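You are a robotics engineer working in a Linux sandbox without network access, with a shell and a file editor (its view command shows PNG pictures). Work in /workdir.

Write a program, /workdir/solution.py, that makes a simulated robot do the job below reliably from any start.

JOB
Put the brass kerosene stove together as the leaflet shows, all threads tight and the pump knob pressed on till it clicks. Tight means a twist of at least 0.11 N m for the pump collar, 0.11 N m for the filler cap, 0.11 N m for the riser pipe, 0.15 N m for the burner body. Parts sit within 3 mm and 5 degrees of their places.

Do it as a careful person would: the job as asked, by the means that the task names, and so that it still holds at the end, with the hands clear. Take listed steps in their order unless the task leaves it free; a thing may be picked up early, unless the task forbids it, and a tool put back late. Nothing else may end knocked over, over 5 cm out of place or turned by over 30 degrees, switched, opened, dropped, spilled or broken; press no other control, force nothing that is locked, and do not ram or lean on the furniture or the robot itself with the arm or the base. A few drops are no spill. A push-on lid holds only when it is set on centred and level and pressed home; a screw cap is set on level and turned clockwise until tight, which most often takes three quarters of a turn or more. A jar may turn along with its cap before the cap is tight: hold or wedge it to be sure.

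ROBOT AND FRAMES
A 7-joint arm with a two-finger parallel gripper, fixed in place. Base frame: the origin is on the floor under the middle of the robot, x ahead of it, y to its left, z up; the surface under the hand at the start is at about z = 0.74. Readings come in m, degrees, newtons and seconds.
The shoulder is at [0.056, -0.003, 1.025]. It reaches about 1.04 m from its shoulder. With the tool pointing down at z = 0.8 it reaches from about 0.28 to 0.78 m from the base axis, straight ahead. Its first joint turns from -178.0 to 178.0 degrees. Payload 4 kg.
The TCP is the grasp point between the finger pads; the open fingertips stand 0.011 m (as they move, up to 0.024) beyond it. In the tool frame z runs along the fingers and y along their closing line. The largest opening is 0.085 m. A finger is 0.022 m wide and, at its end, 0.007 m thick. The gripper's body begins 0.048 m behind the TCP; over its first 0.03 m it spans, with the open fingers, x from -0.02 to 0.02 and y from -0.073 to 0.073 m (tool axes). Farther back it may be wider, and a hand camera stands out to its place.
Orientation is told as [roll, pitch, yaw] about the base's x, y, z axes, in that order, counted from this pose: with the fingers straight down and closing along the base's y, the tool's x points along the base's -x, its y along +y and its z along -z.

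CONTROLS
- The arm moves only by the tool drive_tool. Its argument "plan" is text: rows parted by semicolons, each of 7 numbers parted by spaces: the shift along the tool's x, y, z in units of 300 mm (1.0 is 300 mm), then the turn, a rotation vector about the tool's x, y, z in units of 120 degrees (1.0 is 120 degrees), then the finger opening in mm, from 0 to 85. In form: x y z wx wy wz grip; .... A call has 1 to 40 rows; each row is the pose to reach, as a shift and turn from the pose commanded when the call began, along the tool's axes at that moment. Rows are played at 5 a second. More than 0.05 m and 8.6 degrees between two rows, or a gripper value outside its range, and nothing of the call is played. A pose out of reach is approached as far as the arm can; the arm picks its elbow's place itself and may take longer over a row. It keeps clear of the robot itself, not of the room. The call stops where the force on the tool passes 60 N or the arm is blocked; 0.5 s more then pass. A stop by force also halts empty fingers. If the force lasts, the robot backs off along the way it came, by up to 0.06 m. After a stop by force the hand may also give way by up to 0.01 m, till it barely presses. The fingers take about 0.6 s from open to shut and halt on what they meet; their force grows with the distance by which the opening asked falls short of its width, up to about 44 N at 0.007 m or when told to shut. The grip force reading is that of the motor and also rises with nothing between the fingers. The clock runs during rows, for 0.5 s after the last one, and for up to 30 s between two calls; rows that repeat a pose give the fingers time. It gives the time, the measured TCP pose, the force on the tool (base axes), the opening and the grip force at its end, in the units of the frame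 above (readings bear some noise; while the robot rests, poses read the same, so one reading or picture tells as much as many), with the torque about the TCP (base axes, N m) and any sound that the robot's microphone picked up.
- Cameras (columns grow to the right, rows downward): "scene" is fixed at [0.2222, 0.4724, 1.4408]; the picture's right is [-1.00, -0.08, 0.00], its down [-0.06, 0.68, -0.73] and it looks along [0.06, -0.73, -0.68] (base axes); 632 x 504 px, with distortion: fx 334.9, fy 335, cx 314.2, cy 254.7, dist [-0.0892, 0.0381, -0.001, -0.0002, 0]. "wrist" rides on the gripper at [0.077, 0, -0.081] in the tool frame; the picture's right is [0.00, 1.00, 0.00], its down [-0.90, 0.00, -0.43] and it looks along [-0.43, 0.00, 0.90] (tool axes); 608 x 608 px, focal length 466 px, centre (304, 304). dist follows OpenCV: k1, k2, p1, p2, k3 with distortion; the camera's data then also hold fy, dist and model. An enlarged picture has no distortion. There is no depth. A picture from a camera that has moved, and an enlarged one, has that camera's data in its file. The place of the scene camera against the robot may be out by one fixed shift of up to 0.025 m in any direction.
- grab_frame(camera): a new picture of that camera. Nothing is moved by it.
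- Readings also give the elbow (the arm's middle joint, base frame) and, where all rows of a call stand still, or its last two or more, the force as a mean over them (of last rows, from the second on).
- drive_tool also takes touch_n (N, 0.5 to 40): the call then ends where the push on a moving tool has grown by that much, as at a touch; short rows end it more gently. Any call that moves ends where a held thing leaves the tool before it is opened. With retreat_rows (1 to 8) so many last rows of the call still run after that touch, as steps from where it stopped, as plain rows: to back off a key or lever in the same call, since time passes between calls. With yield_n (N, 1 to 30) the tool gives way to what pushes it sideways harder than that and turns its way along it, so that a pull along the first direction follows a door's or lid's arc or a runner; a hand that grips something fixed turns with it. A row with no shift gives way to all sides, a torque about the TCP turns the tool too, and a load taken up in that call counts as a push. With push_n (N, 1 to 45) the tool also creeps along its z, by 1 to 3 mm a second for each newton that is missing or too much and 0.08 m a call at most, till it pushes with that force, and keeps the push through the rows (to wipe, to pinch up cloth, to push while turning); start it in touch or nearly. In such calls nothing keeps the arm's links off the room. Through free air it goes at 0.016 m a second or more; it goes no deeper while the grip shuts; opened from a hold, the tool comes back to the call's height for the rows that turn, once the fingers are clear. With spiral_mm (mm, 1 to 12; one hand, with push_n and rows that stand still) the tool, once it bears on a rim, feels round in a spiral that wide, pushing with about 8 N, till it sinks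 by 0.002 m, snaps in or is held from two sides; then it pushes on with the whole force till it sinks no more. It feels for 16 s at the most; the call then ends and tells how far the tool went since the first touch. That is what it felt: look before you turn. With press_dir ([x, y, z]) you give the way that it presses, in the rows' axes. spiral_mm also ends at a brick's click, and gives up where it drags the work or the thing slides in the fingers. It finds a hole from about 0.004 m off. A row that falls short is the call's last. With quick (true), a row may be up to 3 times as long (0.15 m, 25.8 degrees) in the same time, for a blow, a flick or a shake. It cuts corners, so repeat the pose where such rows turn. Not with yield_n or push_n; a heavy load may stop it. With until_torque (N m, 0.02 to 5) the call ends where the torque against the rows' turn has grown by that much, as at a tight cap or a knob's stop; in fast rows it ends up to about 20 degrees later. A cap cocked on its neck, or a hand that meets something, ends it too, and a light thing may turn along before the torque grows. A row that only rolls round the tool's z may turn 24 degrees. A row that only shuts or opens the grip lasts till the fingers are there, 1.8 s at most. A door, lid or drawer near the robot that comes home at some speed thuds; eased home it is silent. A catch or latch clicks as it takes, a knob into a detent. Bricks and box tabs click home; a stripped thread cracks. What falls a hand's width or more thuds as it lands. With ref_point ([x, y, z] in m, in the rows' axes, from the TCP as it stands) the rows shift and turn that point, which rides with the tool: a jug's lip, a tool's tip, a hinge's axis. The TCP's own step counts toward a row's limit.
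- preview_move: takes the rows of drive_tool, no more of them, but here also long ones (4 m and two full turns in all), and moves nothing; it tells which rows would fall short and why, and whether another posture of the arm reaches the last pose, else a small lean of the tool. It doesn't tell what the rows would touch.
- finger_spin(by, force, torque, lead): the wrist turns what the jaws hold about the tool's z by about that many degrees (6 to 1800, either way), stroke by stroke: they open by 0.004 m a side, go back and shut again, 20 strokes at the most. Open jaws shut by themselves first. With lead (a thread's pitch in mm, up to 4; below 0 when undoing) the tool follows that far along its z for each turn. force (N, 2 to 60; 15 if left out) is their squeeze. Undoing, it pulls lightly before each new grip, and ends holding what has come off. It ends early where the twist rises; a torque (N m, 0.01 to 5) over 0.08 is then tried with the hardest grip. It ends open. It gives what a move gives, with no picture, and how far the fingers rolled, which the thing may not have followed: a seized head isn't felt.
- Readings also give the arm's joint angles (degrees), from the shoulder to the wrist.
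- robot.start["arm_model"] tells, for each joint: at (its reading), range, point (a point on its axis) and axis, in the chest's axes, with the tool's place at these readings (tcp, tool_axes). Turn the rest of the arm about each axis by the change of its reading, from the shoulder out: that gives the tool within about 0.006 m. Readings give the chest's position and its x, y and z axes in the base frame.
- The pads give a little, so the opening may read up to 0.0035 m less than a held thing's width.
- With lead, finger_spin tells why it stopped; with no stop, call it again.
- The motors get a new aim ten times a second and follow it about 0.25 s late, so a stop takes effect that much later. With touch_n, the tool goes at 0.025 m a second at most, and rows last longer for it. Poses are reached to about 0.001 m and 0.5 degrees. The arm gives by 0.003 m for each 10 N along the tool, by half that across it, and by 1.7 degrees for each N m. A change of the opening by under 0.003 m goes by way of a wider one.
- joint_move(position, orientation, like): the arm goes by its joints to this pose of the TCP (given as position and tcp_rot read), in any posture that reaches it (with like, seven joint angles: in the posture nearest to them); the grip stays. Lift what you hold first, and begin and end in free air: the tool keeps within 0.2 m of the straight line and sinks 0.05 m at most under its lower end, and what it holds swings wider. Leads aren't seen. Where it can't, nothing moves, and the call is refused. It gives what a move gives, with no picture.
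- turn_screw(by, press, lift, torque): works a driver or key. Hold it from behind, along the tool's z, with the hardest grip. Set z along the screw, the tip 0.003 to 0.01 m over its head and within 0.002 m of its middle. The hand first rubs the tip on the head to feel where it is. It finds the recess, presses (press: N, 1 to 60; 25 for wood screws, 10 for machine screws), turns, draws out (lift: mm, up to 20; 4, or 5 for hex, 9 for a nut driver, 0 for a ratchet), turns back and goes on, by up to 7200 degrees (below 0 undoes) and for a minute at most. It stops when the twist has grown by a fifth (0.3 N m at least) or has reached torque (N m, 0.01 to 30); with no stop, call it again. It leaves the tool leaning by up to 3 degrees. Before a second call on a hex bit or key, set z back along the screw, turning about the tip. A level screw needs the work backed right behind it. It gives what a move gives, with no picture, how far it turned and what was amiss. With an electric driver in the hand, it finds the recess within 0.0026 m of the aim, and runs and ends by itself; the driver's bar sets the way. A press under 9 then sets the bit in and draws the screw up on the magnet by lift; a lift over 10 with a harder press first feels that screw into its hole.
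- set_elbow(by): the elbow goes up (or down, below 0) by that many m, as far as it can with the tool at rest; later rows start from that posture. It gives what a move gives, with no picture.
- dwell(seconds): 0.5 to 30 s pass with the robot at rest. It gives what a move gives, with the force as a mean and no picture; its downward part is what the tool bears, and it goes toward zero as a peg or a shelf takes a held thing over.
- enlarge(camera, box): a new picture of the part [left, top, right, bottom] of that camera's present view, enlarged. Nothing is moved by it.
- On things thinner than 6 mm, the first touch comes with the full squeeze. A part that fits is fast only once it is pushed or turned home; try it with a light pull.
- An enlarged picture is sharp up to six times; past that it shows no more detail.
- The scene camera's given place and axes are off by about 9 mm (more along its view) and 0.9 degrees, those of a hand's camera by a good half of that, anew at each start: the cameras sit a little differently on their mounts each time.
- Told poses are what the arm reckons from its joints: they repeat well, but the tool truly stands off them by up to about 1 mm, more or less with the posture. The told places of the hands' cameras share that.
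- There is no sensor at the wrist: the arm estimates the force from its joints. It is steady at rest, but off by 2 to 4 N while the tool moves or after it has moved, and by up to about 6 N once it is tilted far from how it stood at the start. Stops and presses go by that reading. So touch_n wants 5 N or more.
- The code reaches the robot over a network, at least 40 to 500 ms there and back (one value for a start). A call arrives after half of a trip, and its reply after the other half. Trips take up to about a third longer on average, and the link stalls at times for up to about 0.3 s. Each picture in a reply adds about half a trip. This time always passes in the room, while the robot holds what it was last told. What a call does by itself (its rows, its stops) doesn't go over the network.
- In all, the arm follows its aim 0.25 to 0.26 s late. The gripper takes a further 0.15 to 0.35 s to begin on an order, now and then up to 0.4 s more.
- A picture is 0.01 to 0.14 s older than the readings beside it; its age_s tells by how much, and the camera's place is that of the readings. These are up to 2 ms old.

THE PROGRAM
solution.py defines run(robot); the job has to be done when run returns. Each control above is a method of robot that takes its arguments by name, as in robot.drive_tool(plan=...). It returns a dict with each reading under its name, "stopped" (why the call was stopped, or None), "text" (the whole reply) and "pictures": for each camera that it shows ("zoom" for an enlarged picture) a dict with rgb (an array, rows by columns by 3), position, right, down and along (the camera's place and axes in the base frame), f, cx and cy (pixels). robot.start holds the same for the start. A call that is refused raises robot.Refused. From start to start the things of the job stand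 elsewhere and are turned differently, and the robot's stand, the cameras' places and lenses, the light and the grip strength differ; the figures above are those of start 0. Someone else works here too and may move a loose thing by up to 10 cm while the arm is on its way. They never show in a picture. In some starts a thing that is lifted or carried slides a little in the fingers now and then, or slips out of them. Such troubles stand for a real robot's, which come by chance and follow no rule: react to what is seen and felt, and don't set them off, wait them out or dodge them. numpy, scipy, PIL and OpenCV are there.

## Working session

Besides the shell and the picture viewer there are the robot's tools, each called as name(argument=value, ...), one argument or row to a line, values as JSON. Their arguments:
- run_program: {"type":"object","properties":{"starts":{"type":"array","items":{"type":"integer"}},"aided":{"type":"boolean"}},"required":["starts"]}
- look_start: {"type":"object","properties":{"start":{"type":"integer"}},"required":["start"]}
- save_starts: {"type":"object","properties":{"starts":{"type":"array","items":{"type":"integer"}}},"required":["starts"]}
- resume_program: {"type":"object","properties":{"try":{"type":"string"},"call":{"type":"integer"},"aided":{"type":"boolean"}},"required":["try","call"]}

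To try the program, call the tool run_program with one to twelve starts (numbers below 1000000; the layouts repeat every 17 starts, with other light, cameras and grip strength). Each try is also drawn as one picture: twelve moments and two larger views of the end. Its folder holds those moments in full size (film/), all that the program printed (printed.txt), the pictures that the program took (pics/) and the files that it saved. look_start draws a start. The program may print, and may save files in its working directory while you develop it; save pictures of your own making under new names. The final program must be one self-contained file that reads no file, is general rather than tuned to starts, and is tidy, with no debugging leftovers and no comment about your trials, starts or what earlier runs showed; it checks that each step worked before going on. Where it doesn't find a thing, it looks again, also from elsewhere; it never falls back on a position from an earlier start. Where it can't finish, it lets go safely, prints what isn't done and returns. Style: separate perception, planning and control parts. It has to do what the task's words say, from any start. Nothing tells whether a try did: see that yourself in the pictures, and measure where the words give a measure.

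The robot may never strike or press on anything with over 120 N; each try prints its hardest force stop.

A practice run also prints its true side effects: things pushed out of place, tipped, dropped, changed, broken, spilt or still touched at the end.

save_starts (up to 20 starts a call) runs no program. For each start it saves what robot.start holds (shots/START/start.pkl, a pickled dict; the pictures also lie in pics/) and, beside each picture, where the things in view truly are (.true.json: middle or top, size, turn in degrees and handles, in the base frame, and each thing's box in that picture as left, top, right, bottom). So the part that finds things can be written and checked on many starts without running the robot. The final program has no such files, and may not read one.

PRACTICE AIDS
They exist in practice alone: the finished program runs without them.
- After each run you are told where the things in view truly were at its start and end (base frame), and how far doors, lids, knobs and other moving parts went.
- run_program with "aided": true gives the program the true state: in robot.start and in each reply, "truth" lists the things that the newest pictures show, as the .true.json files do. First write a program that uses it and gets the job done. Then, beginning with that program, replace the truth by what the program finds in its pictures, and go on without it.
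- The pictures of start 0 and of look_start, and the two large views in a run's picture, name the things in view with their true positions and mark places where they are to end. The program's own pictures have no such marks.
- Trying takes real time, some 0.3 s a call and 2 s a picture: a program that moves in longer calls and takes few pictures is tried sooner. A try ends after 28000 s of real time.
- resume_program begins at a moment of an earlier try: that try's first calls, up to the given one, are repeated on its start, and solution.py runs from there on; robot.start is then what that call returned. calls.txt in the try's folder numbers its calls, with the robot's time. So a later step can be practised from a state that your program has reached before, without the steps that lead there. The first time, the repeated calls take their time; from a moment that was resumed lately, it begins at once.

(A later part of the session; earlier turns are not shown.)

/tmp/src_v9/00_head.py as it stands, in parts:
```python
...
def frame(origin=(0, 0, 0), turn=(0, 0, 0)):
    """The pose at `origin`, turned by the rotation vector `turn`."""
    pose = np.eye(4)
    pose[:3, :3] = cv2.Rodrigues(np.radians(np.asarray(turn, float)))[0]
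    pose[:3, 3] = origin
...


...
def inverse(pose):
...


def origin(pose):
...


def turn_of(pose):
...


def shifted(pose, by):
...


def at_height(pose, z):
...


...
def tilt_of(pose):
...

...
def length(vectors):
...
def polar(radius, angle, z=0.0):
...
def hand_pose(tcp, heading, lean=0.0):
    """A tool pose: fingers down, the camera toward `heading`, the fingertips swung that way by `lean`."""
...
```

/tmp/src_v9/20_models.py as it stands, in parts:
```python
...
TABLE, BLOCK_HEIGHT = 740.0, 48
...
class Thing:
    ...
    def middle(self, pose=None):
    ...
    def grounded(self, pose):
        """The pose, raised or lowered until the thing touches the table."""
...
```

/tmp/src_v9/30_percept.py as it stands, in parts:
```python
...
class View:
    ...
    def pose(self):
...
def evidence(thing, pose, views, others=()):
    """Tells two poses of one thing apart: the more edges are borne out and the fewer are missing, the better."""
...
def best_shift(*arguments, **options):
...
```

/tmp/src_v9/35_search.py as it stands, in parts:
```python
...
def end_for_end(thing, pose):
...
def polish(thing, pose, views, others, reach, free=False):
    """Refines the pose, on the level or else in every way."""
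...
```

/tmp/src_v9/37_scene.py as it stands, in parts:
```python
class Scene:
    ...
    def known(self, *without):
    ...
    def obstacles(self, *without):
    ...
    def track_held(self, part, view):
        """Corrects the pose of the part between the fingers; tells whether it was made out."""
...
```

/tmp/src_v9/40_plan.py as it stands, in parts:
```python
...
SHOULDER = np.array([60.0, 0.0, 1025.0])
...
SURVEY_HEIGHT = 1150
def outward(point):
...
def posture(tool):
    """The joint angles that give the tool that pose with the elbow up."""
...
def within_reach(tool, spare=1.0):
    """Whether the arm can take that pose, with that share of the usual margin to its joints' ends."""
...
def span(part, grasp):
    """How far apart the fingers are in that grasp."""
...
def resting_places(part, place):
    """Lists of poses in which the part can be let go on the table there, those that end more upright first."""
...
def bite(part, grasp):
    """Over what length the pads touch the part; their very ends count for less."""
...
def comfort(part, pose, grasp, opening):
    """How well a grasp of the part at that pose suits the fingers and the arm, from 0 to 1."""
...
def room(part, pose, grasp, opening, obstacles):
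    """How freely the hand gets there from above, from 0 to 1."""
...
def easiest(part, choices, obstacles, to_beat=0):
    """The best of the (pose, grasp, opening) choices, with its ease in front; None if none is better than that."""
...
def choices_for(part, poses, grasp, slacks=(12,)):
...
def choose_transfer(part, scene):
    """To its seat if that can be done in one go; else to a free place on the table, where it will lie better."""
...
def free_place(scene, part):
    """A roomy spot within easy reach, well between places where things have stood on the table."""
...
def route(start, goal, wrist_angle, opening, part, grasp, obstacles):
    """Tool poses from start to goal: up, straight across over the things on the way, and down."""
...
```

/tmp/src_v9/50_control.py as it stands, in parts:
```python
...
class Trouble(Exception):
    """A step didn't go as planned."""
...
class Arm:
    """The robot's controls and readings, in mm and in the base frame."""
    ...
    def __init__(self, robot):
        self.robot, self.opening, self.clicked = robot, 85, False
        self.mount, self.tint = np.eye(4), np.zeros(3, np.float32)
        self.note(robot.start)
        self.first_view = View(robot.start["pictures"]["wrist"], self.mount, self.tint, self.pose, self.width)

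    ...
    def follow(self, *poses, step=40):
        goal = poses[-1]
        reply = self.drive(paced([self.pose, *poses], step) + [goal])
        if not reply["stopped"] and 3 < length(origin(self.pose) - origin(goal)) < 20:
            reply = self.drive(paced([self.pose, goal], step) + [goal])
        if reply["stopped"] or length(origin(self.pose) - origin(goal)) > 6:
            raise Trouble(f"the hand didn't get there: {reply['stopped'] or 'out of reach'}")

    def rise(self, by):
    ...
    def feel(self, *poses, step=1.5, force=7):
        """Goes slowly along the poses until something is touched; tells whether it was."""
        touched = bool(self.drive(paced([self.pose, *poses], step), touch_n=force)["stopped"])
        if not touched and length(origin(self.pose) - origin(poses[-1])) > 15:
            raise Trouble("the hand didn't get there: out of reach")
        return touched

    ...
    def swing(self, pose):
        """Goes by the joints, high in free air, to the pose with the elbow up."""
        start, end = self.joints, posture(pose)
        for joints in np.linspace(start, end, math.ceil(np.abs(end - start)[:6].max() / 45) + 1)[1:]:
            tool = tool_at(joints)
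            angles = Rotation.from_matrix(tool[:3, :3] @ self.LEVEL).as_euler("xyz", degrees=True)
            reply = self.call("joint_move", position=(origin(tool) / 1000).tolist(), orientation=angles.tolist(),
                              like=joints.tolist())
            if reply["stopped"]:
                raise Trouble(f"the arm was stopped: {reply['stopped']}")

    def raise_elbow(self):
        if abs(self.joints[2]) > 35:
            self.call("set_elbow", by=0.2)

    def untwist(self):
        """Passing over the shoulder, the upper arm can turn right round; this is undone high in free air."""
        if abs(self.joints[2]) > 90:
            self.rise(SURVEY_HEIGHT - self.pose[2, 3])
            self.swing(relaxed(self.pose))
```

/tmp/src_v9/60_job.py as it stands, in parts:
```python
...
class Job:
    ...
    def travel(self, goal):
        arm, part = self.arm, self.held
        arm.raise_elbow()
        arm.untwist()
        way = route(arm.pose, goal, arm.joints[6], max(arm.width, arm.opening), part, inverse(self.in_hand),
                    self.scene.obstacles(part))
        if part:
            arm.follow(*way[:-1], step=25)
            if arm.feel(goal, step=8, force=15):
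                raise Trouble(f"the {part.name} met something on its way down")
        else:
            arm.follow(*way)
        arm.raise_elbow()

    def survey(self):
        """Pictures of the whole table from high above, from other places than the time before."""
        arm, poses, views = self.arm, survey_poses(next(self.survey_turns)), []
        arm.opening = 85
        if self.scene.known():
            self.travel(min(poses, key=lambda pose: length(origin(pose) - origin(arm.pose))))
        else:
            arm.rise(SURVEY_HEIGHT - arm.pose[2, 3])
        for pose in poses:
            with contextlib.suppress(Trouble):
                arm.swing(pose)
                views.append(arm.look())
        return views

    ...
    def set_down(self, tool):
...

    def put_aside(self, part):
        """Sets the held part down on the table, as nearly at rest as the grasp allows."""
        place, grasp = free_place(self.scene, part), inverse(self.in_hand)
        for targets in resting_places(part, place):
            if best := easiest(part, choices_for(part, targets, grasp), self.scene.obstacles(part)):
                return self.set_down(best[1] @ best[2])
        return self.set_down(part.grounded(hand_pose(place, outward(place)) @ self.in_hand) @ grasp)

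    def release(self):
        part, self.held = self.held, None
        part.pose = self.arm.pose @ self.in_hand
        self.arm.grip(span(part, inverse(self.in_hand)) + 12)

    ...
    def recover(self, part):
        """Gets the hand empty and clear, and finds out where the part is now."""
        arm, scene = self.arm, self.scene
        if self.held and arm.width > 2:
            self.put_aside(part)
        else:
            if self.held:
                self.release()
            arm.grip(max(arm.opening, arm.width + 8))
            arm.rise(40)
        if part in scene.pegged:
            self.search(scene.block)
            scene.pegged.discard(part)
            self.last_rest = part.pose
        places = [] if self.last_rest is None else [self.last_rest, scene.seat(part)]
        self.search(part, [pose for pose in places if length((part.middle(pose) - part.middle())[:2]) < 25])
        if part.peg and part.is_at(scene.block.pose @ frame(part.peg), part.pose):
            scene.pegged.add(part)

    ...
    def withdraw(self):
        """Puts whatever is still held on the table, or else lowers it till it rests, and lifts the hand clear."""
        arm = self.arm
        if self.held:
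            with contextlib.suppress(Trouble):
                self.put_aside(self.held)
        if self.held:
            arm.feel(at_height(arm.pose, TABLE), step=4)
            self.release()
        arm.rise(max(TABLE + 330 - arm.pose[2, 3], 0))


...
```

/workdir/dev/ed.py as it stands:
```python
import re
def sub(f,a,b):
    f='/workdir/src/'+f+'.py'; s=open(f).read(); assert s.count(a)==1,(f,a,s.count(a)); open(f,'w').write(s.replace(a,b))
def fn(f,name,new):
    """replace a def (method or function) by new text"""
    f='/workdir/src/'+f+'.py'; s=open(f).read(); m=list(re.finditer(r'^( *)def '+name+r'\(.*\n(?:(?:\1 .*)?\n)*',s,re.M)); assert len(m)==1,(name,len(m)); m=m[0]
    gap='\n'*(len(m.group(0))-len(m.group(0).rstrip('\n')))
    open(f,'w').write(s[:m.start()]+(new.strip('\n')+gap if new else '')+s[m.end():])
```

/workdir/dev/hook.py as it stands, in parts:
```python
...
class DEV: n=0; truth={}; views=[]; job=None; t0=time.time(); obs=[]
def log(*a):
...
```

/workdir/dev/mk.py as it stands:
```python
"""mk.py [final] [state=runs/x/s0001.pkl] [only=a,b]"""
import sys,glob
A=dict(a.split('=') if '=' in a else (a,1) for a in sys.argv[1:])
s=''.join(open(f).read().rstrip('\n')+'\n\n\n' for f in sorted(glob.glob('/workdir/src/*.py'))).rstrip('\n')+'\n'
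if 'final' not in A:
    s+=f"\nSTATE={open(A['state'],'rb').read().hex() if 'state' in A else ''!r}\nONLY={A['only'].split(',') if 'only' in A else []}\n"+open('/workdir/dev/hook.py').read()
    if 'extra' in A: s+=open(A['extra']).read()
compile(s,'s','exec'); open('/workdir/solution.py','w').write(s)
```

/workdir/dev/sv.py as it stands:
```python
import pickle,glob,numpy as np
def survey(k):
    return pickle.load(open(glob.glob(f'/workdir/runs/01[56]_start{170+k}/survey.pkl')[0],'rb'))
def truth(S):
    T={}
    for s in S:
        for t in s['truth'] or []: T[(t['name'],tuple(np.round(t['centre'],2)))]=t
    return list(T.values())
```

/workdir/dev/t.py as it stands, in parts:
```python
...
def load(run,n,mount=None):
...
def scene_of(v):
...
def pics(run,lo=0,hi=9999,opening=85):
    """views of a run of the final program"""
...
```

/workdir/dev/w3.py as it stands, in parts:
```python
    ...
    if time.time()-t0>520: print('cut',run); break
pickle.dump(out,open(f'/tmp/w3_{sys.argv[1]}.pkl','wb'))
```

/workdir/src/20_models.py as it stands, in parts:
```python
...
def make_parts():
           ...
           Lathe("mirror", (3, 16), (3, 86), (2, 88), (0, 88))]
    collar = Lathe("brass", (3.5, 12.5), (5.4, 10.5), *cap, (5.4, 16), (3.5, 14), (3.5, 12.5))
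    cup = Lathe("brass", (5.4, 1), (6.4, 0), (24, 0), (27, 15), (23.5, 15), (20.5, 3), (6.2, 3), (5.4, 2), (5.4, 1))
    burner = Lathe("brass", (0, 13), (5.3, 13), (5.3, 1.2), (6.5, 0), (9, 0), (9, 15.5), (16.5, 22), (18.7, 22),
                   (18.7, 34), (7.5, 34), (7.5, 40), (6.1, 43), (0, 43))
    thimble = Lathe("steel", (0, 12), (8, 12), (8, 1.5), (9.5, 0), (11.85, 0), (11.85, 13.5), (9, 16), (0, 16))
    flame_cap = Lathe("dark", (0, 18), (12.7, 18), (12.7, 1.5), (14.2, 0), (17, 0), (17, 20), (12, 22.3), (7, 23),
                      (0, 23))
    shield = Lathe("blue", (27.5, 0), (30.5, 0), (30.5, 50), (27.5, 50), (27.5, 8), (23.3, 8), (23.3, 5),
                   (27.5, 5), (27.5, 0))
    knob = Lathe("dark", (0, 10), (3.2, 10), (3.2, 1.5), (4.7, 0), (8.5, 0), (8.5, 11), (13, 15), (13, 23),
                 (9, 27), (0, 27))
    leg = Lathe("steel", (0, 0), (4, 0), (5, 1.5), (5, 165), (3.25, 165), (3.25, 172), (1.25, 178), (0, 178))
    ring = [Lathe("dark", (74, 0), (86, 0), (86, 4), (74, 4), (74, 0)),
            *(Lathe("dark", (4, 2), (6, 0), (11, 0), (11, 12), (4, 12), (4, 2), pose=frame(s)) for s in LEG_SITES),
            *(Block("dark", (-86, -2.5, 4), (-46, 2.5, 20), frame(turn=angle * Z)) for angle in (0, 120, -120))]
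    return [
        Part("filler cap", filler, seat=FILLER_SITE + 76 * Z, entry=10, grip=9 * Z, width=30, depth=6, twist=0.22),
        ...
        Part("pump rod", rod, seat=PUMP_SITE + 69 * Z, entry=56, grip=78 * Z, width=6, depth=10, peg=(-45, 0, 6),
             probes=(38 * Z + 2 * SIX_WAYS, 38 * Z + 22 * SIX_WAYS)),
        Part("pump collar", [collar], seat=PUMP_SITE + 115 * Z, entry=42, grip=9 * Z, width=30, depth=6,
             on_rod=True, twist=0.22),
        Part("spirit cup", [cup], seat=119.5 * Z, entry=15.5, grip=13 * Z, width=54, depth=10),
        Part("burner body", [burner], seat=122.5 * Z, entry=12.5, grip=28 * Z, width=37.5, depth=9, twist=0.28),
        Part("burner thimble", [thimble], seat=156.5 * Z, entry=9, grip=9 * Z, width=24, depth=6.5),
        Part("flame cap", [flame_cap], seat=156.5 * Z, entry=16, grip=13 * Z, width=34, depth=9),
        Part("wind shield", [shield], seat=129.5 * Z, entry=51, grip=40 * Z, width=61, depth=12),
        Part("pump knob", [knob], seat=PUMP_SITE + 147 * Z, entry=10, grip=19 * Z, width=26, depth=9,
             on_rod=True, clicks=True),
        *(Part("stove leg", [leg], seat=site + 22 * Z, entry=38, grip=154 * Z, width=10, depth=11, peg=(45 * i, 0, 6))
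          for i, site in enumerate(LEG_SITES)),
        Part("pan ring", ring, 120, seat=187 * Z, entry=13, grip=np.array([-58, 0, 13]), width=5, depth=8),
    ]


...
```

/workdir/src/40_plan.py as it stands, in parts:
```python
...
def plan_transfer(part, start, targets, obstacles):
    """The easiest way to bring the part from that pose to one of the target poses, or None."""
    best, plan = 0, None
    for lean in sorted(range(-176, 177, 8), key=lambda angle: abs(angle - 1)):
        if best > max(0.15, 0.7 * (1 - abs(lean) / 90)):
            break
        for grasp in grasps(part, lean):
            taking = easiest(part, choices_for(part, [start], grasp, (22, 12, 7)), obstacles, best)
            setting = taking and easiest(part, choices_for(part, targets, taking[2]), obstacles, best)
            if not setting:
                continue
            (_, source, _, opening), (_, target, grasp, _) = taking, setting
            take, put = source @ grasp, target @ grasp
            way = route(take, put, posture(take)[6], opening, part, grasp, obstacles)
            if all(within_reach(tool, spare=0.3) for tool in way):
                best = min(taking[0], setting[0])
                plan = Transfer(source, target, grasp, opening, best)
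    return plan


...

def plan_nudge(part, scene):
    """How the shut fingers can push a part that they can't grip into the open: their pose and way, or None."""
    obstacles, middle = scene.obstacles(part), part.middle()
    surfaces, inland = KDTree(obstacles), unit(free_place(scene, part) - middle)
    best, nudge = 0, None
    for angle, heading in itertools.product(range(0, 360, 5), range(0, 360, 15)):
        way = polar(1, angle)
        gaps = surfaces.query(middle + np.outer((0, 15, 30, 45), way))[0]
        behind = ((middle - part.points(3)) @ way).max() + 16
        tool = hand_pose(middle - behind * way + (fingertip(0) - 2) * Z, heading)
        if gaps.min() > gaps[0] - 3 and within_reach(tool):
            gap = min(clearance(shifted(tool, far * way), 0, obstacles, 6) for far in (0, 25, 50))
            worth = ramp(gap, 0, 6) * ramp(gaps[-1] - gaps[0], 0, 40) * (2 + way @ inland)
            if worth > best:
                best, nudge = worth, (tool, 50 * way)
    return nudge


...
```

```bash
cd /workdir && export OMP_NUM_THREADS=1 && python3 - <<'E'
exec(open('dev/ed.py').read())
sub('20_models','''(27.5, 0), (30.5, 0), (30.5, 50), (27.5, 50), (27.5, 8), (23.3, 8), (23.3, 5),
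                   (27.5, 5), (27.5, 0))''','''(27.5, 0), (30.2, 0), (30.5, 2), (30.5, 50), (27.5, 50), (27.5, 7), (22.5, 7), (22.5, 4),
                   (27.5, 4), (27.5, 0))''')
sub('20_models','seat=129.5 * Z, entry=51,','seat=130 * Z, entry=50.5,')
E
timeout 100 python3 dev/w5.py; cat > dev/w6.py <<'E'
exec(open('/workdir/dev/t.py').read())
R={}
for f in sorted(glob.glob('runs/0[2-6]*/m0*.pkl')):
    run=f.split('/')[1]; g,q,N,i=pickle.load(open(f,'rb'))
    if int(run[:3])<29 or tilt_of(q)<3 and i!=8: continue
    try: V=[load(run,n) for n in N]
    except FileNotFoundError: continue
    sc=scene_of(V[-1]); p=sc.parts[i]; O=sc.known(p)
    T=min(V[-1].truth.get(p.name,[]),key=lambda t:length(np.array(t['centre'])*1000-p.middle(q)),default=None)
    if not T or length(np.array(T['centre'])*1000-p.middle(q))>6: continue
    E=[]
    for a in (q,end_for_end(p,q)):
        a=polish(p,best_shift(p,[a],V,(2,2,5),.8,O,a[:3,:3].T),V,O,.8 if p.large else 1.5,True); E.append(evidence(p,a,V,O))
    R.setdefault(p.name,[]).append((round(float(E[1]/E[0]),2),round(tilt_of(q)),T['tilt']))
for k,v in R.items(): print(k,len(v),sorted(v)[::-1][:9 if k=='wind shield' else 3])
E
timeout 450 python3 dev/w6.py
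```

```text
257 [537, 373]
267 [723, 514]
283 [643, 429]
289 [771, 250]
stove leg 42 [(0.75, 90, 90), (0.67, 90, 90), (0.57, 90, 90)]
filler cap 3 [(0.46, 90, 90), (0.45, 179, 180), (0.41, 180, 180)]
riser pipe 11 [(0.07, 88, 89), (0.01, 88, 89), (-0.02, 89, 89)]
pump collar 7 [(0.79, 90, 90), (0.59, 90, 90), (0.4, 180, 180)]
wind shield 9 [(0.82, 90, 90), (0.63, 0, 0), (0.62, 0, 0), (0.62, 0, 0), (0.61, 0, 0), (0.57, 0, 0), (0.57, 0, 0), (0.56, 0, 0), (0.42, 180, 180)]
flame cap 7 [(0.82, 87, 87), (0.8, 89, 89), (0.71, 180, 180)]
burner body 10 [(0.13, 63, 63), (0.13, 62, 63), (0.12, 63, 63)]
pump knob 5 [(0.13, 71, 71), (0.12, 180, 180), (0.1, 180, 180)]
pump rod 8 [(-0.33, 136, 136), (-0.43, 27, 27), (-0.44, 92, 91)]
```

```bash
cd /workdir && export OMP_NUM_THREADS=1 && timeout 200 python3 - <<'E'
exec(open('/workdir/dev/t.py').read())
S=pickle.load(open('/tmp/s623.pkl','rb')); V=pics('58_623',240,opening=61); V[0].mount[:]=S['mount']; V[0].tint[:]=S['tint']; V[0].state=S; sc=scene_of(V[0]); D={v.n:v for v in V}; p=sc.parts[8]
p.pose=pickle.load(open('/tmp/q623.pkl','rb'))[1]; pl=choose_transfer(p,sc); v=D[321]; p.pose=v.tool@inverse(pl.grasp); print(tilt_of(p.pose),sc.track_held(p,v),tilt_of(p.pose),origin(p.pose),posture(v.tool))
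ih=inverse(v.tool)@p.pose
open('dev/x6.py','w').write(f'''
_inst=Job.install
def install(self,part,**a):
    if part.name=='wind shield' and DEV.n==0:
        self.held,self.in_hand=part,np.array({ih.round(6).tolist()}); self.in_hand=frame(origin(self.in_hand),turn_of(self.in_hand)); self.arm.opening=0; part.pose=self.arm.pose@self.in_hand
        log('J',self.arm.joints,origin(self.arm.pose)); return _inst(self,part,astray=True)
    return _inst(self,part,**a)
Job.install=install
_c2=Arm.call
def call(self,c,**k):
    r=_c2(self,c,**k)
    if 'reach' in r['text']: log('J',self.joints)
    return r
Arm.call=call
''')
place,grasp=free_place(sc,p),inverse(ih); print(place)
for targets in resting_places(p,place):
    b=easiest(p,choices_for(p,targets,grasp),sc.obstacles(p)); print(b and (b[0],posture(b[1]@b[2]),tilt_of(b[1])))
    if b: break
for t in route(v.tool,shifted(b[1]@b[2],35*Z),posture(v.tool)[6],61,p,grasp,sc.obstacles(p)): print(origin(t).round(),posture(t).round(),within_reach(t,.3))
E
python3 dev/mk.py state=/tmp/s623.pkl "only=wind shield" extra=dev/x6.py; python3 -c "
import pickle; s=pickle.load(open('shots/400/start.pkl','rb')); m=s['arm_model']; print([j['range'] for j in (m['joints'] if 'joints' in m else m)])"
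```

```text
0.41476560097108106 True 0.41476560097108106 [ 439.05 -162.71  948.1 ] [-53.72  37.45   0.    88.9  -42.22  93.74 139.8 ]
[ 378.18 -361.22  740.  ]
(np.float64(0.09984635240711183), array([-72.09,  67.8 ,   0.  ,  66.24, -37.97,  90.61, 147.76]), 0.0)
[ 439. -165. 1007.] [-54.  37.   0.  88. -42.  94. 139.] True
[ 434. -179. 1007.] [-55.  38.   0.  87. -42.  95. 139.] True
[ 430. -193. 1007.] [-57.  38.   0.  86. -42.  96. 139.] True
[ 426. -207. 1007.] [-59.  39.   0.  85. -41.  97. 139.] True
[ 421. -221. 1006.] [-60.  40.   0.  83. -41.  97. 139.] True
[ 417. -236.  962.] [-61.  44.   0.  84. -41.  94. 142.] True
[ 413. -250.  941.] [-63.  46.   0.  84. -40.  92. 144.] True
[ 408. -264.  940.] [-64.  47.   0.  82. -40.  93. 143.] True
[ 404. -278.  939.] [-65.  48.   0.  80. -40.  94. 143.] True
[ 400. -292.  917.] [-67.  51.   0.  79. -39.  93. 144.] True
[ 395. -306.  914.] [-68.  52.   0.  77. -39.  94. 144.] True
[ 391. -321.  913.] [-69.  53.   0.  74. -39.  95. 143.] True
[ 387. -335.  869.] [-70.  58.   0.  73. -39.  93. 145.] True
[ 382. -349.  857.] [-71.  60.   0.  70. -38.  93. 145.] True
[ 378. -363.  857.] [-72.  61.   0.  67. -38.  95. 144.] True
[ 378. -363.  827.] [-72.  64.   0.  67. -38.  93. 146.] TrueTraceback (most recent call last):
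  File "<string>", line 2, in <module>
    import pickle; s=pickle.load(open('shots/400/start.pkl','rb')); m=s['arm_model']; print([j['range'] for j in (m['joints'] if 'joints' in m else m)])
                                                                                             ~^^^^^^^^^
TypeError: string indices must be integers, not 'str'
```

resume_program(
  try="058_start623",
  call=294,
  aided=true,
)

```text
start 623: the program ran to its end; ended at 1129 s after 66 calls; force stops 0; side effects: none; picture: runs/059_start623/film.png
truly, at the start (base frame, m): stove tank middle [0.456, -0.128, 0.803], turned 116.0 degrees; pump rod middle [0.437, 0.107, 0.79], turned -96.0 degrees; spirit cup middle [0.37, -0.314, 0.747], turned 157.0 degrees; burner thimble middle [0.463, -0.362, 0.748], turned -133.0 degrees; flame cap middle [0.315, 0.075, 0.752], turned -163.0 degrees; wind shield middle [0.585, 0.092, 0.765], turned 177.0 degrees; stove leg middle [0.441, 0.152, 0.835], turned -96.0 degrees; stove leg middle [0.446, 0.197, 0.835], turned -96.0 degrees; stove leg middle [0.451, 0.242, 0.835], turned -96.0 degrees; pan ring middle [0.611, -0.476, 0.75], turned -3.0 degrees; filler cap middle [0.304, -0.414, 0.75], turned 28.0 degrees; riser pipe middle [0.432, 0.063, 0.809], turned -96.0 degrees; pump collar middle [0.451, -0.528, 0.748], turned -140.0 degrees; burner body middle [0.553, -0.297, 0.761], turned 13.0 degrees; pump knob middle [0.286, -0.132, 0.753], turned 175.0 degrees; idli plate middle [0.37, -0.652, 0.754], turned -90.0 degrees
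truly, at the end (base frame, m): stove tank middle [0.456, -0.128, 0.803], turned 116.0 degrees; pump rod middle [0.45, -0.074, 0.853], turned -155.0 degrees; spirit cup middle [0.446, -0.133, 0.867], turned 164.0 degrees; flame cap middle [0.446, -0.133, 0.908], turned 162.0 degrees; wind shield middle [0.447, -0.133, 0.895], turned 79.0 degrees; stove leg middle [0.441, 0.152, 0.835], turned -96.0 degrees; stove leg middle [0.446, 0.197, 0.835], turned -96.0 degrees; stove leg middle [0.451, 0.242, 0.835], turned -96.0 degrees; pan ring middle [0.611, -0.476, 0.75], turned -3.0 degrees; filler cap middle [0.493, -0.166, 0.826], turned 65.0 degrees; riser pipe middle [0.445, -0.133, 0.844], turned -134.0 degrees; pump collar middle [0.45, -0.075, 0.863], turned -105.0 degrees; pump knob middle [0.286, -0.132, 0.753], turned 175.0 degrees; peg block middle [0.441, 0.152, 0.764], turned 84.0 degrees; leaflet middle [0.807, -0.068, 0.873], turned -86.0 degrees
Not put on: pump knob, stove leg, stove leg, stove leg, pan ring.
```

```bash
cd /workdir && head -14 runs/059_start623/log.txt | cut -c1-190; grep "make_out\|track_\|TROUBLE" runs/059_start623/log.txt | cut -c1-150; sed -n 259,309p runs/058_start623/calls.txt | awk '{printf "%s:%s:%s ",$1,$2,substr($4,1,3)}'; python3 -c "
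import pickle; s=pickle.load(open('shots/400/start.pkl','rb')); m=s['arm_model']; import re; print(re.findall(r\"'range': [^\]]*\]|'range': None\",str(m)))"
```

```text
0 J [ -86.     5.9  -36.7  145.  -127.7   30.6  154.7] [ 421.3 -222.3  999.5]
0 NOTE reinstall wind shield
0 > recover wind shield
0 > put_aside wind shield
0 > set_down 
1    . set_e {'by': 0.2} 958.1 [ 421.3 -222.2  999.6] [  0.6  55.9 163.4] F [-0.4 -1.4  0.9] w 60.8 j [-37. 155.] ['out of reach, approached as far as the arm can: row 1']
1 J [ -85.9    5.9  -36.7  145.  -127.7   30.7  154.7]
2    . drive  961.6 [ 377.3 -363.   856. ] [  -0.2   56.  -120.4] F [-0.9  0.7 -0.3] w 60.8 j [-17. 136.] 
3    . drive {'touch_n': 15} 963.4 [ 377.2 -362.8  827.6] [  -0.2   56.  -120.5] F [ 2.1  0.2 -0.6] w 60.8 j [-17. 138.] 
4 TRUE MOVE wind shield [0.378, -0.362, 0.807] [0.379, -0.362, 0.769] yaw 32.0 33.0 tilt 179
4    . drive {'touch_n': 7} 969.3 [ 378.6 -362.9  789.8] [  -0.3   56.1 -120. ] F [ 0.9  1.1 -1.2] w 60.8 j [-17. 140.] 
4 > release 
5 TRUE MOVE wind shield [0.379, -0.362, 0.769] [0.381, -0.361, 0.765] yaw 33.0 32.0 tilt 180
5    . drive  970.6 [ 378.6 -363.1  790.1] [  -0.2   56.  -119.9] F [ 1.9  1.3 -0.8] w 73.6 j [-17. 140.] 
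15  < make_out wind shield 0.92 [ 382. -362.  766.] err [ 1.3 -0.7  0.6] tilt 179.9/180 [11, 13, 15]
19  < track_seated flame cap True [ 447.  -134.   896.5] d [ 0.  -0.6  0. ] sup 0.79 v[17, 19] err [ 1. -1.  0.] tilt 0.0/0 0.1s
40  < make_out wind shield 0.84 [ 381. -358.  771.] err [ 1.3 -1.   0.2] tilt 90.1/90 [36, 38, 40]
54  < track_held wind shield True [ 476.1 -119.6  955. ] d [ 0.9  0.3 -0.8] sup 0.42 v[54] err [-0.  -0.7 -0. ] tilt 0.3/0 1.4s
64  < track_seated wind shield True [ 448.8 -132.8  870. ] d [1.  0.4 0.4] sup 0.80 v[64] err [1.8 0.2 0. ] tilt 0.0/0 0.2s
259:866.9:dri 260:871.8:dri 261:872.6:dri 262:875.1:set 263:875.3:gra 264:875.5:enl 265:879.1:dri 266:881.4:dri 267:882.5:dri 268:888.8:dri 269:892.5:dri 270:898.6:dri 271:899.8:dri 272:900.7:dri 273:900.9:gra 274:901.1:enl 275:904.5:dri 276:906.7:dri 277:913.0:dri 278:914.1:dri 279:915.2:dri 280:916.3:dri 281:920.0:dri 282:926.1:dri 283:927.4:dri 284:928.2:dri 285:928.4:gra 286:928.6:enl 287:932.1:dri 288:934.4:dri 289:935.5:dri 290:941.8:dri 291:942.8:dri 292:946.5:dri 293:952.6:dri 294:956.7:dri 295:958.3:dri 296:959.3:set 297:960.2:dri 298:961.2:set 299:962.1:dri 300:963.1:set 301:964.0:dri 302:965.1:set 303:966.0:dri 304:967.0:set 305:968.0:dri 306:969.0:set 307:970.0:dri 308:971.0:dri 309:971.9:dri ["'range': [[-175.0, 175.0]"]
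```

```bash
cd /workdir && export OMP_NUM_THREADS=1 && grep -H "TROUBLE.*out of reach" runs/0[3-5]*/log.txt | cut -c1-70 | head -8; python3 - <<'E'
exec(open('dev/ed.py').read())
fn('40_plan','survey_poses','''def overhead(angle, radius=380, lean=25):
    """An easy pose high above the table, in that direction from the shoulder."""
    return at_height(hand_pose(SHOULDER + polar(radius, angle), angle, lean), SURVEY_HEIGHT)


def survey_poses(aside):
    """Poses from which the whole table is seen, all turned about the shoulder by the angle `aside`."""
    return ([overhead(angle + aside) for angle in range(-60, 93, 38)]
            + [overhead(angle + aside, 580, 35) for angle in range(85, -56, -28)])
''')
fn('40_plan','easiest','''def passable(part, start, goal, grasp, opening, obstacles):
    """Whether the arm can follow the whole route between the two tool poses with the part."""
    way = route(start, goal, posture(start)[6], opening, part, grasp, obstacles)
    return all(within_reach(tool, spare=0.3) for tool in way)


def easiest(part, choices, obstacles, to_beat=0, start=None):
    """The best of the (pose, grasp, opening) choices, with its ease in front; None if none is better than that.

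    Given a tool pose to start from, only those count to which the part can be carried from there.
    """
    best = None
    for ease, choice in sorted(((comfort(part, *choice), choice) for choice in choices), key=lambda rated: -rated[0]):
        pose, grasp, opening = choice
        if ease > to_beat and (ease := ease * room(part, *choice, obstacles)) > to_beat:
            if start is None or passable(part, start, pose @ grasp, grasp, opening, obstacles):
                to_beat, best = ease, (ease, *choice)
    return best
''')
sub('40_plan','''            take, put = source @ grasp, target @ grasp
            way = route(take, put, posture(take)[6], opening, part, grasp, obstacles)
            if all(within_reach(tool, spare=0.3) for tool in way):
''','''            if passable(part, source @ grasp, target @ grasp, grasp, opening, obstacles):
''')
sub('40_plan','''def plan_nudge(part, scene):''','''def plan_aside(part, scene, start, grasp):
    """The tool pose that sets a held part on a free place of the table, as nearly at rest as the grasp allows."""
    place, obstacles = free_place(scene, part), scene.obstacles(part)
    for targets in resting_places(part, place):
        if best := easiest(part, choices_for(part, targets, grasp), obstacles, start=start):
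            return best[1] @ best[2]
    return part.grounded(hand_pose(place, outward(place)) @ inverse(grasp)) @ grasp


def plan_nudge(part, scene):''')
s=open('src/60_job.py').read()
a=s.index('    def put_aside(self, part):'); b=s.index('    def release(self):')
s=s[:a]+'''    def put_aside(self):
        self.arm.unwind()
        self.set_down(plan_aside(self.held, self.scene, self.arm.pose, inverse(self.in_hand)))

'''+s[b:]
s=s.replace('self.put_aside(part)','self.put_aside()').replace('arm.untwist()','arm.unwind()')
open('src/60_job.py','w').write(s)
sub('60_job','''                self.put_aside(self.held)
        if self.held:
            arm.feel(at_height(arm.pose, TABLE), step=4)
            self.release()''','''                self.put_aside()
        if self.held:
            with contextlib.suppress(Trouble):
                arm.feel(at_height(arm.pose, TABLE), step=4)
            self.release()''')
s=open('src/50_control.py').read()
a=s.index('    def untwist(self):')
s=s[:a]+'''    def unwind(self):
        """If a joint has come to its end or the upper arm has turned right round, this is undone high in free air."""
        if self.fell_short or abs(self.joints[2]) > 90:
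            self.fell_short = False
            self.rise(SURVEY_HEIGHT - self.pose[2, 3])
            self.swing(overhead(outward(origin(self.pose))))


'''
open('src/50_control.py','w').write(s)
sub('50_control','self.robot, self.opening, self.clicked = robot, 85, False','self.robot, self.opening, self.clicked, self.fell_short = robot, 85, False, False')
sub('50_control','''        if reply["stopped"] or length(origin(self.pose) - origin(goal)) > 6:
            raise Trouble(f"the hand didn't get there: {reply['stopped'] or 'out of reach'}")
''','''        if reply["stopped"]:
            raise Trouble(f"the hand didn't get there: {reply['stopped']}")
        self.check_arrival(goal, 6)

    def check_arrival(self, goal, allowed):
        if length(origin(self.pose) - origin(goal)) > allowed:
            self.fell_short = True
            raise Trouble("the hand didn't get there: out of reach")
''')
sub('50_control','''        if not touched and length(origin(self.pose) - origin(poses[-1])) > 15:
            raise Trouble("the hand didn't get there: out of reach")
''','''        if not touched:
            self.check_arrival(poses[-1], 15)
''')
s=open('dev/x6.py').read().replace("self.arm.opening=0;","self.arm.opening=0; self.arm.fell_short=True;"); open('dev/x6.py','w').write(s)
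E
python3 dev/mk.py state=/tmp/s623.pkl "only=wind shield" extra=dev/x6.py; tail -c 300 src/50_control.py | cat -A | tail -4; head -2 src/60_job.py
```

```text
runs/032_start68/log.txt:355 TROUBLE in set_down the hand didn't get t
runs/032_start68/log.txt:358 TROUBLE in set_down the hand didn't get t
runs/032_start68/log.txt:361 TROUBLE in set_down the hand didn't get t
runs/032_start68/log.txt:374 TROUBLE in look_round the hand didn't get
runs/032_start68/log.txt:378 TROUBLE in look_round the hand didn't get
runs/032_start68/log.txt:447 TROUBLE in look_round the hand didn't get
runs/032_start68/log.txt:451 TROUBLE in look_round the hand didn't get
runs/032_start68/log.txt:455 TROUBLE in look_round the hand didn't get
            self.rise(SURVEY_HEIGHT - self.pose[2, 3])$
            self.swing(overhead(outward(origin(self.pose))))$
$
$
# ---------------------------------------------------------------------------- the job
```

resume_program(
  try="058_start623",
  call=294,
  aided=true,
)

```text
start 623: the program ran to its end; ended at 1168 s after 82 calls; force stops 0; side effects: none; picture: runs/060_start623/film.png
truly, at the start (base frame, m): stove tank middle [0.456, -0.128, 0.803], turned 116.0 degrees; pump rod middle [0.437, 0.107, 0.79], turned -96.0 degrees; spirit cup middle [0.37, -0.314, 0.747], turned 157.0 degrees; burner thimble middle [0.463, -0.362, 0.748], turned -133.0 degrees; flame cap middle [0.315, 0.075, 0.752], turned -163.0 degrees; wind shield middle [0.585, 0.092, 0.765], turned 177.0 degrees; stove leg middle [0.441, 0.152, 0.835], turned -96.0 degrees; stove leg middle [0.446, 0.197, 0.835], turned -96.0 degrees; stove leg middle [0.451, 0.242, 0.835], turned -96.0 degrees; pan ring middle [0.611, -0.476, 0.75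], turned -3.0 degrees; filler cap middle [0.304, -0.414, 0.75], turned 28.0 degrees; riser pipe middle [0.432, 0.063, 0.809], turned -96.0 degrees; pump collar middle [0.451, -0.528, 0.748], turned -140.0 degrees; burner body middle [0.553, -0.297, 0.761], turned 13.0 degrees; pump knob middle [0.286, -0.132, 0.753], turned 175.0 degrees; idli plate middle [0.37, -0.652, 0.754], turned -90.0 degrees
truly, at the end (base frame, m): stove tank middle [0.456, -0.128, 0.803], turned 116.0 degrees; pump rod middle [0.45, -0.074, 0.853], turned -155.0 degrees; spirit cup middle [0.446, -0.133, 0.867], turned 164.0 degrees; flame cap middle [0.446, -0.133, 0.908], turned 162.0 degrees; wind shield middle [0.446, -0.133, 0.895], turned 79.0 degrees; stove leg middle [0.441, 0.152, 0.835], turned -96.0 degrees; stove leg middle [0.446, 0.197, 0.835], turned -96.0 degrees; stove leg middle [0.451, 0.242, 0.835], turned -96.0 degrees; pan ring middle [0.611, -0.476, 0.75], turned -3.0 degrees; filler cap middle [0.493, -0.166, 0.826], turned 65.0 degrees; riser pipe middle [0.445, -0.133, 0.844], turned -134.0 degrees; pump collar middle [0.45, -0.075, 0.863], turned -105.0 degrees; pump knob middle [0.286, -0.132, 0.753], turned 175.0 degrees; peg block middle [0.441, 0.152, 0.764], turned 84.0 degrees; leaflet middle [0.807, -0.068, 0.873], turned -86.0 degrees
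Trouble with the wind shield: the robot refused joint_move: it found no way there; nothing moved.
Not put on: pump knob, stove leg, stove leg, stove leg, pan ring.
```

```bash
cd /workdir && head -30 runs/060_start623/log.txt | cut -c1-170; grep "make_out\|track_\|TROUBLE" runs/060_start623/log.txt | cut -c1-150; grep -h -c "refused joint_move" runs/05[0-2]*/log.txt | tr '\n' ' '
```

```text
0 J [ -86.     5.9  -36.7  145.  -127.7   30.6  154.7] [ 421.3 -222.3  999.5]
0 NOTE reinstall wind shield
0 > recover wind shield
0 > put_aside 
1    . drive  960.0 [ 421.6 -222.6 1149.7] [  0.7  55.9 163.4] F [-3.  -1.  -1.3] w 60.8 j [-28.  85.] 
1    ! the robot refused joint_move: it found no way there; nothing moved
1 TROUBLE in put_aside the robot refused joint_move: it found no way there; nothing moved
1 > recover wind shield
1 > put_aside 
1 > set_down 
2    . drive  964.0 [ 377.5 -362.3  856.6] [  -0.2   56.  -120.3] F [ 0.8  2.4 -1.5] w 60.8 j [-17. 136.] 
3    . drive {'touch_n': 15} 965.8 [ 377.1 -363.1  827.4] [  -0.2   56.  -120.3] F [2.7 0.  0. ] w 60.8 j [-17. 138.] 
4 TRUE MOVE wind shield [0.377, -0.362, 0.807] [0.378, -0.362, 0.769] yaw 32.0 32.0 tilt 179
4    . drive {'touch_n': 7} 971.7 [ 377.8 -362.7  789.4] [  -0.3   56.1 -120.3] F [ 1.6  2.1 -1.7] w 60.8 j [-17. 140.] 
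4 > release 
5    . drive  973.0 [ 378.3 -363.1  789.8] [  -0.2   56.  -119.8] F [ 2.6  0.4 -1. ] w 73.6 j [-17. 140.] 
6    . drive  974.5 [ 378.1 -362.6  835.3] [  -0.1   55.9 -119.8] F [ 1.8  0.8 -1. ] w 73.6 j [-17. 137.] 
6 > search wind shield
6 > search_part wind shield
6 > colour_maps wind shield
6 > look_closely wind shield
6 > look_round 
7    . drive  979.7 [ 359.2 -384.8  901.7] [-0.2  9.  81.3] F [-0.7 -0.9 -1.1] w 73.6 j [ 68. -12.] 
8    . drive  981.4 [ 356.7 -388.   914.7] [ 0.  -0.2 51.6] F [-1.2  1.  -1.1] w 73.6 j [ 72. -36.] 
9    . set_e {'by': 0.2} 983.9 [ 356.8 -387.8  914.7] [-0.1 -0.2 51.7] F [ 0.6 -1.7 -2.2] w 73.6 j [ 24. -63.] ['out of reach, approached as far as the arm can: row 1']
9 J [-37.7  32.1  23.7  90.2 -14.4  60.6 -63. ]
10    . drive  985.3 [ 356.7 -387.8  914.7] [-0.1 -0.2 51.7] F [ 0.  -1.8 -2.7] w 85.1 j [ 24. -63.] 
12    . drive  988.5 [ 401.4 -386.7  915. ] [ -0.1  -0.2 131.2] F [-1.9  0.4 -1.4] w 85.1 j [4. 2.] 
14    . drive  991.9 [ 407.4 -342.5  914.9] [   0.3   -0.2 -148.6] F [ 0.1 -1.9  0. ] w 85.1 j [-16.  67.] 
15  < make_out wind shield 0.91 [ 380. -363.  765.] err [ 1.6 -1.2 -3.8] tilt 179.9/179 [11, 13, 15]
1 TROUBLE in put_aside the robot refused joint_move: it found no way there; nothing moved
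15  < make_out wind shield 0.91 [ 380. -363.  765.] err [ 1.6 -1.2 -3.8] tilt 179.9/179 [11, 13, 15]
19  < track_seated flame cap True [ 446.9 -133.8  896.5] d [ 0.  -0.4  0. ] sup 0.80 v[17, 19] err [ 0.9 -0.8  0. ] tilt 0.0/0 0.1s
40  < make_out wind shield 0.07 [ 390. -369.  771.] err [ 41.4 -30.5   0.7] tilt 90.2/90 [36, 38, 40]
54  < make_out wind shield 0.85 [ 351. -338.  770.] err [ 1.6 -0.2 -0. ] tilt 90.1/90 [50, 52, 54]
69  < track_held wind shield True [ 476.2 -119.7  955.7] d [1.4 0.3 0.9] sup 0.90 v[69] err [2.  0.3 0.7] tilt 0.5/1 0.1s
79  < track_seated wind shield True [ 447.7 -132.4  870. ] d [ 0.3  0.4 -0.3] sup 0.73 v[79] err [1.7 0.6 0. ] tilt 0.0/0 0.2s
0 1 0 0 1 0 1 1 1 0 0 0 1 0 1 0 1 1 
```

```bash
cd /workdir && export OMP_NUM_THREADS=1 && python3 - <<'E'
exec(open('dev/ed.py').read())
sub('50_control','''            self.swing(overhead(outward(origin(self.pose))))''','''            with contextlib.suppress(Trouble):
                self.swing(overhead(outward(origin(self.pose))))''')
E
cat > dev/w7.py <<'E'
exec(open('/workdir/dev/t.py').read())
R=pickle.load(open(f'/tmp/w3_{sys.argv[1]}.pkl','rb')); ok=old=0; T=[]
for run,n,name,lean,*_ in R:
    v=load(run,n); sc=scene_of(v); p=min((q for q in sc.parts if q.name==name and q.pose is not None),key=lambda q:length(q.middle()-origin(v.tool)))
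    if not sc.places: continue
    g=inverse(p.pose)@v.tool; t=time.time(); goal=plan_aside(p,sc,v.tool,g); T.append(time.time()-t); O=sc.obstacles(p)
    good=passable(p,v.tool,goal,g,span(p,g),O); ok+=good
    for targets in resting_places(p,free_place(sc,p)):
        if b:=easiest(p,choices_for(p,targets,g),O): old+=passable(p,v.tool,b[1]@b[2],g,span(p,g),O); break
    if not good or T[-1]>8: print(run,n,name,lean,good,round(T[-1]),posture(v.tool).round(),posture(goal).round(),round(bite(p,g),1))
print(len(T),'passable now',ok,'before',old,'time',np.percentile(T,[50,100]))
E
(timeout 500 python3 dev/w7.py 0 & timeout 500 python3 dev/w7.py 1; wait)
```

```text
21 passable now 21 before 21 time [0.12 0.16]
28 passable now 28 before 26 time [0.12 0.16]
```

```bash
cd /workdir && timeout 60 python3 dev/mk.py final && wc -l solution.py && awk 'length>120' solution.py | head && grep -nE "open\(|pickle|truth|DEV" solution.py | head; timeout 60 python3 -c "import solution; print('ok')"; cp -r src /tmp/src_v10; cp solution.py /tmp/solution_v10.py
```

```text
1880 solution.py
ok
```

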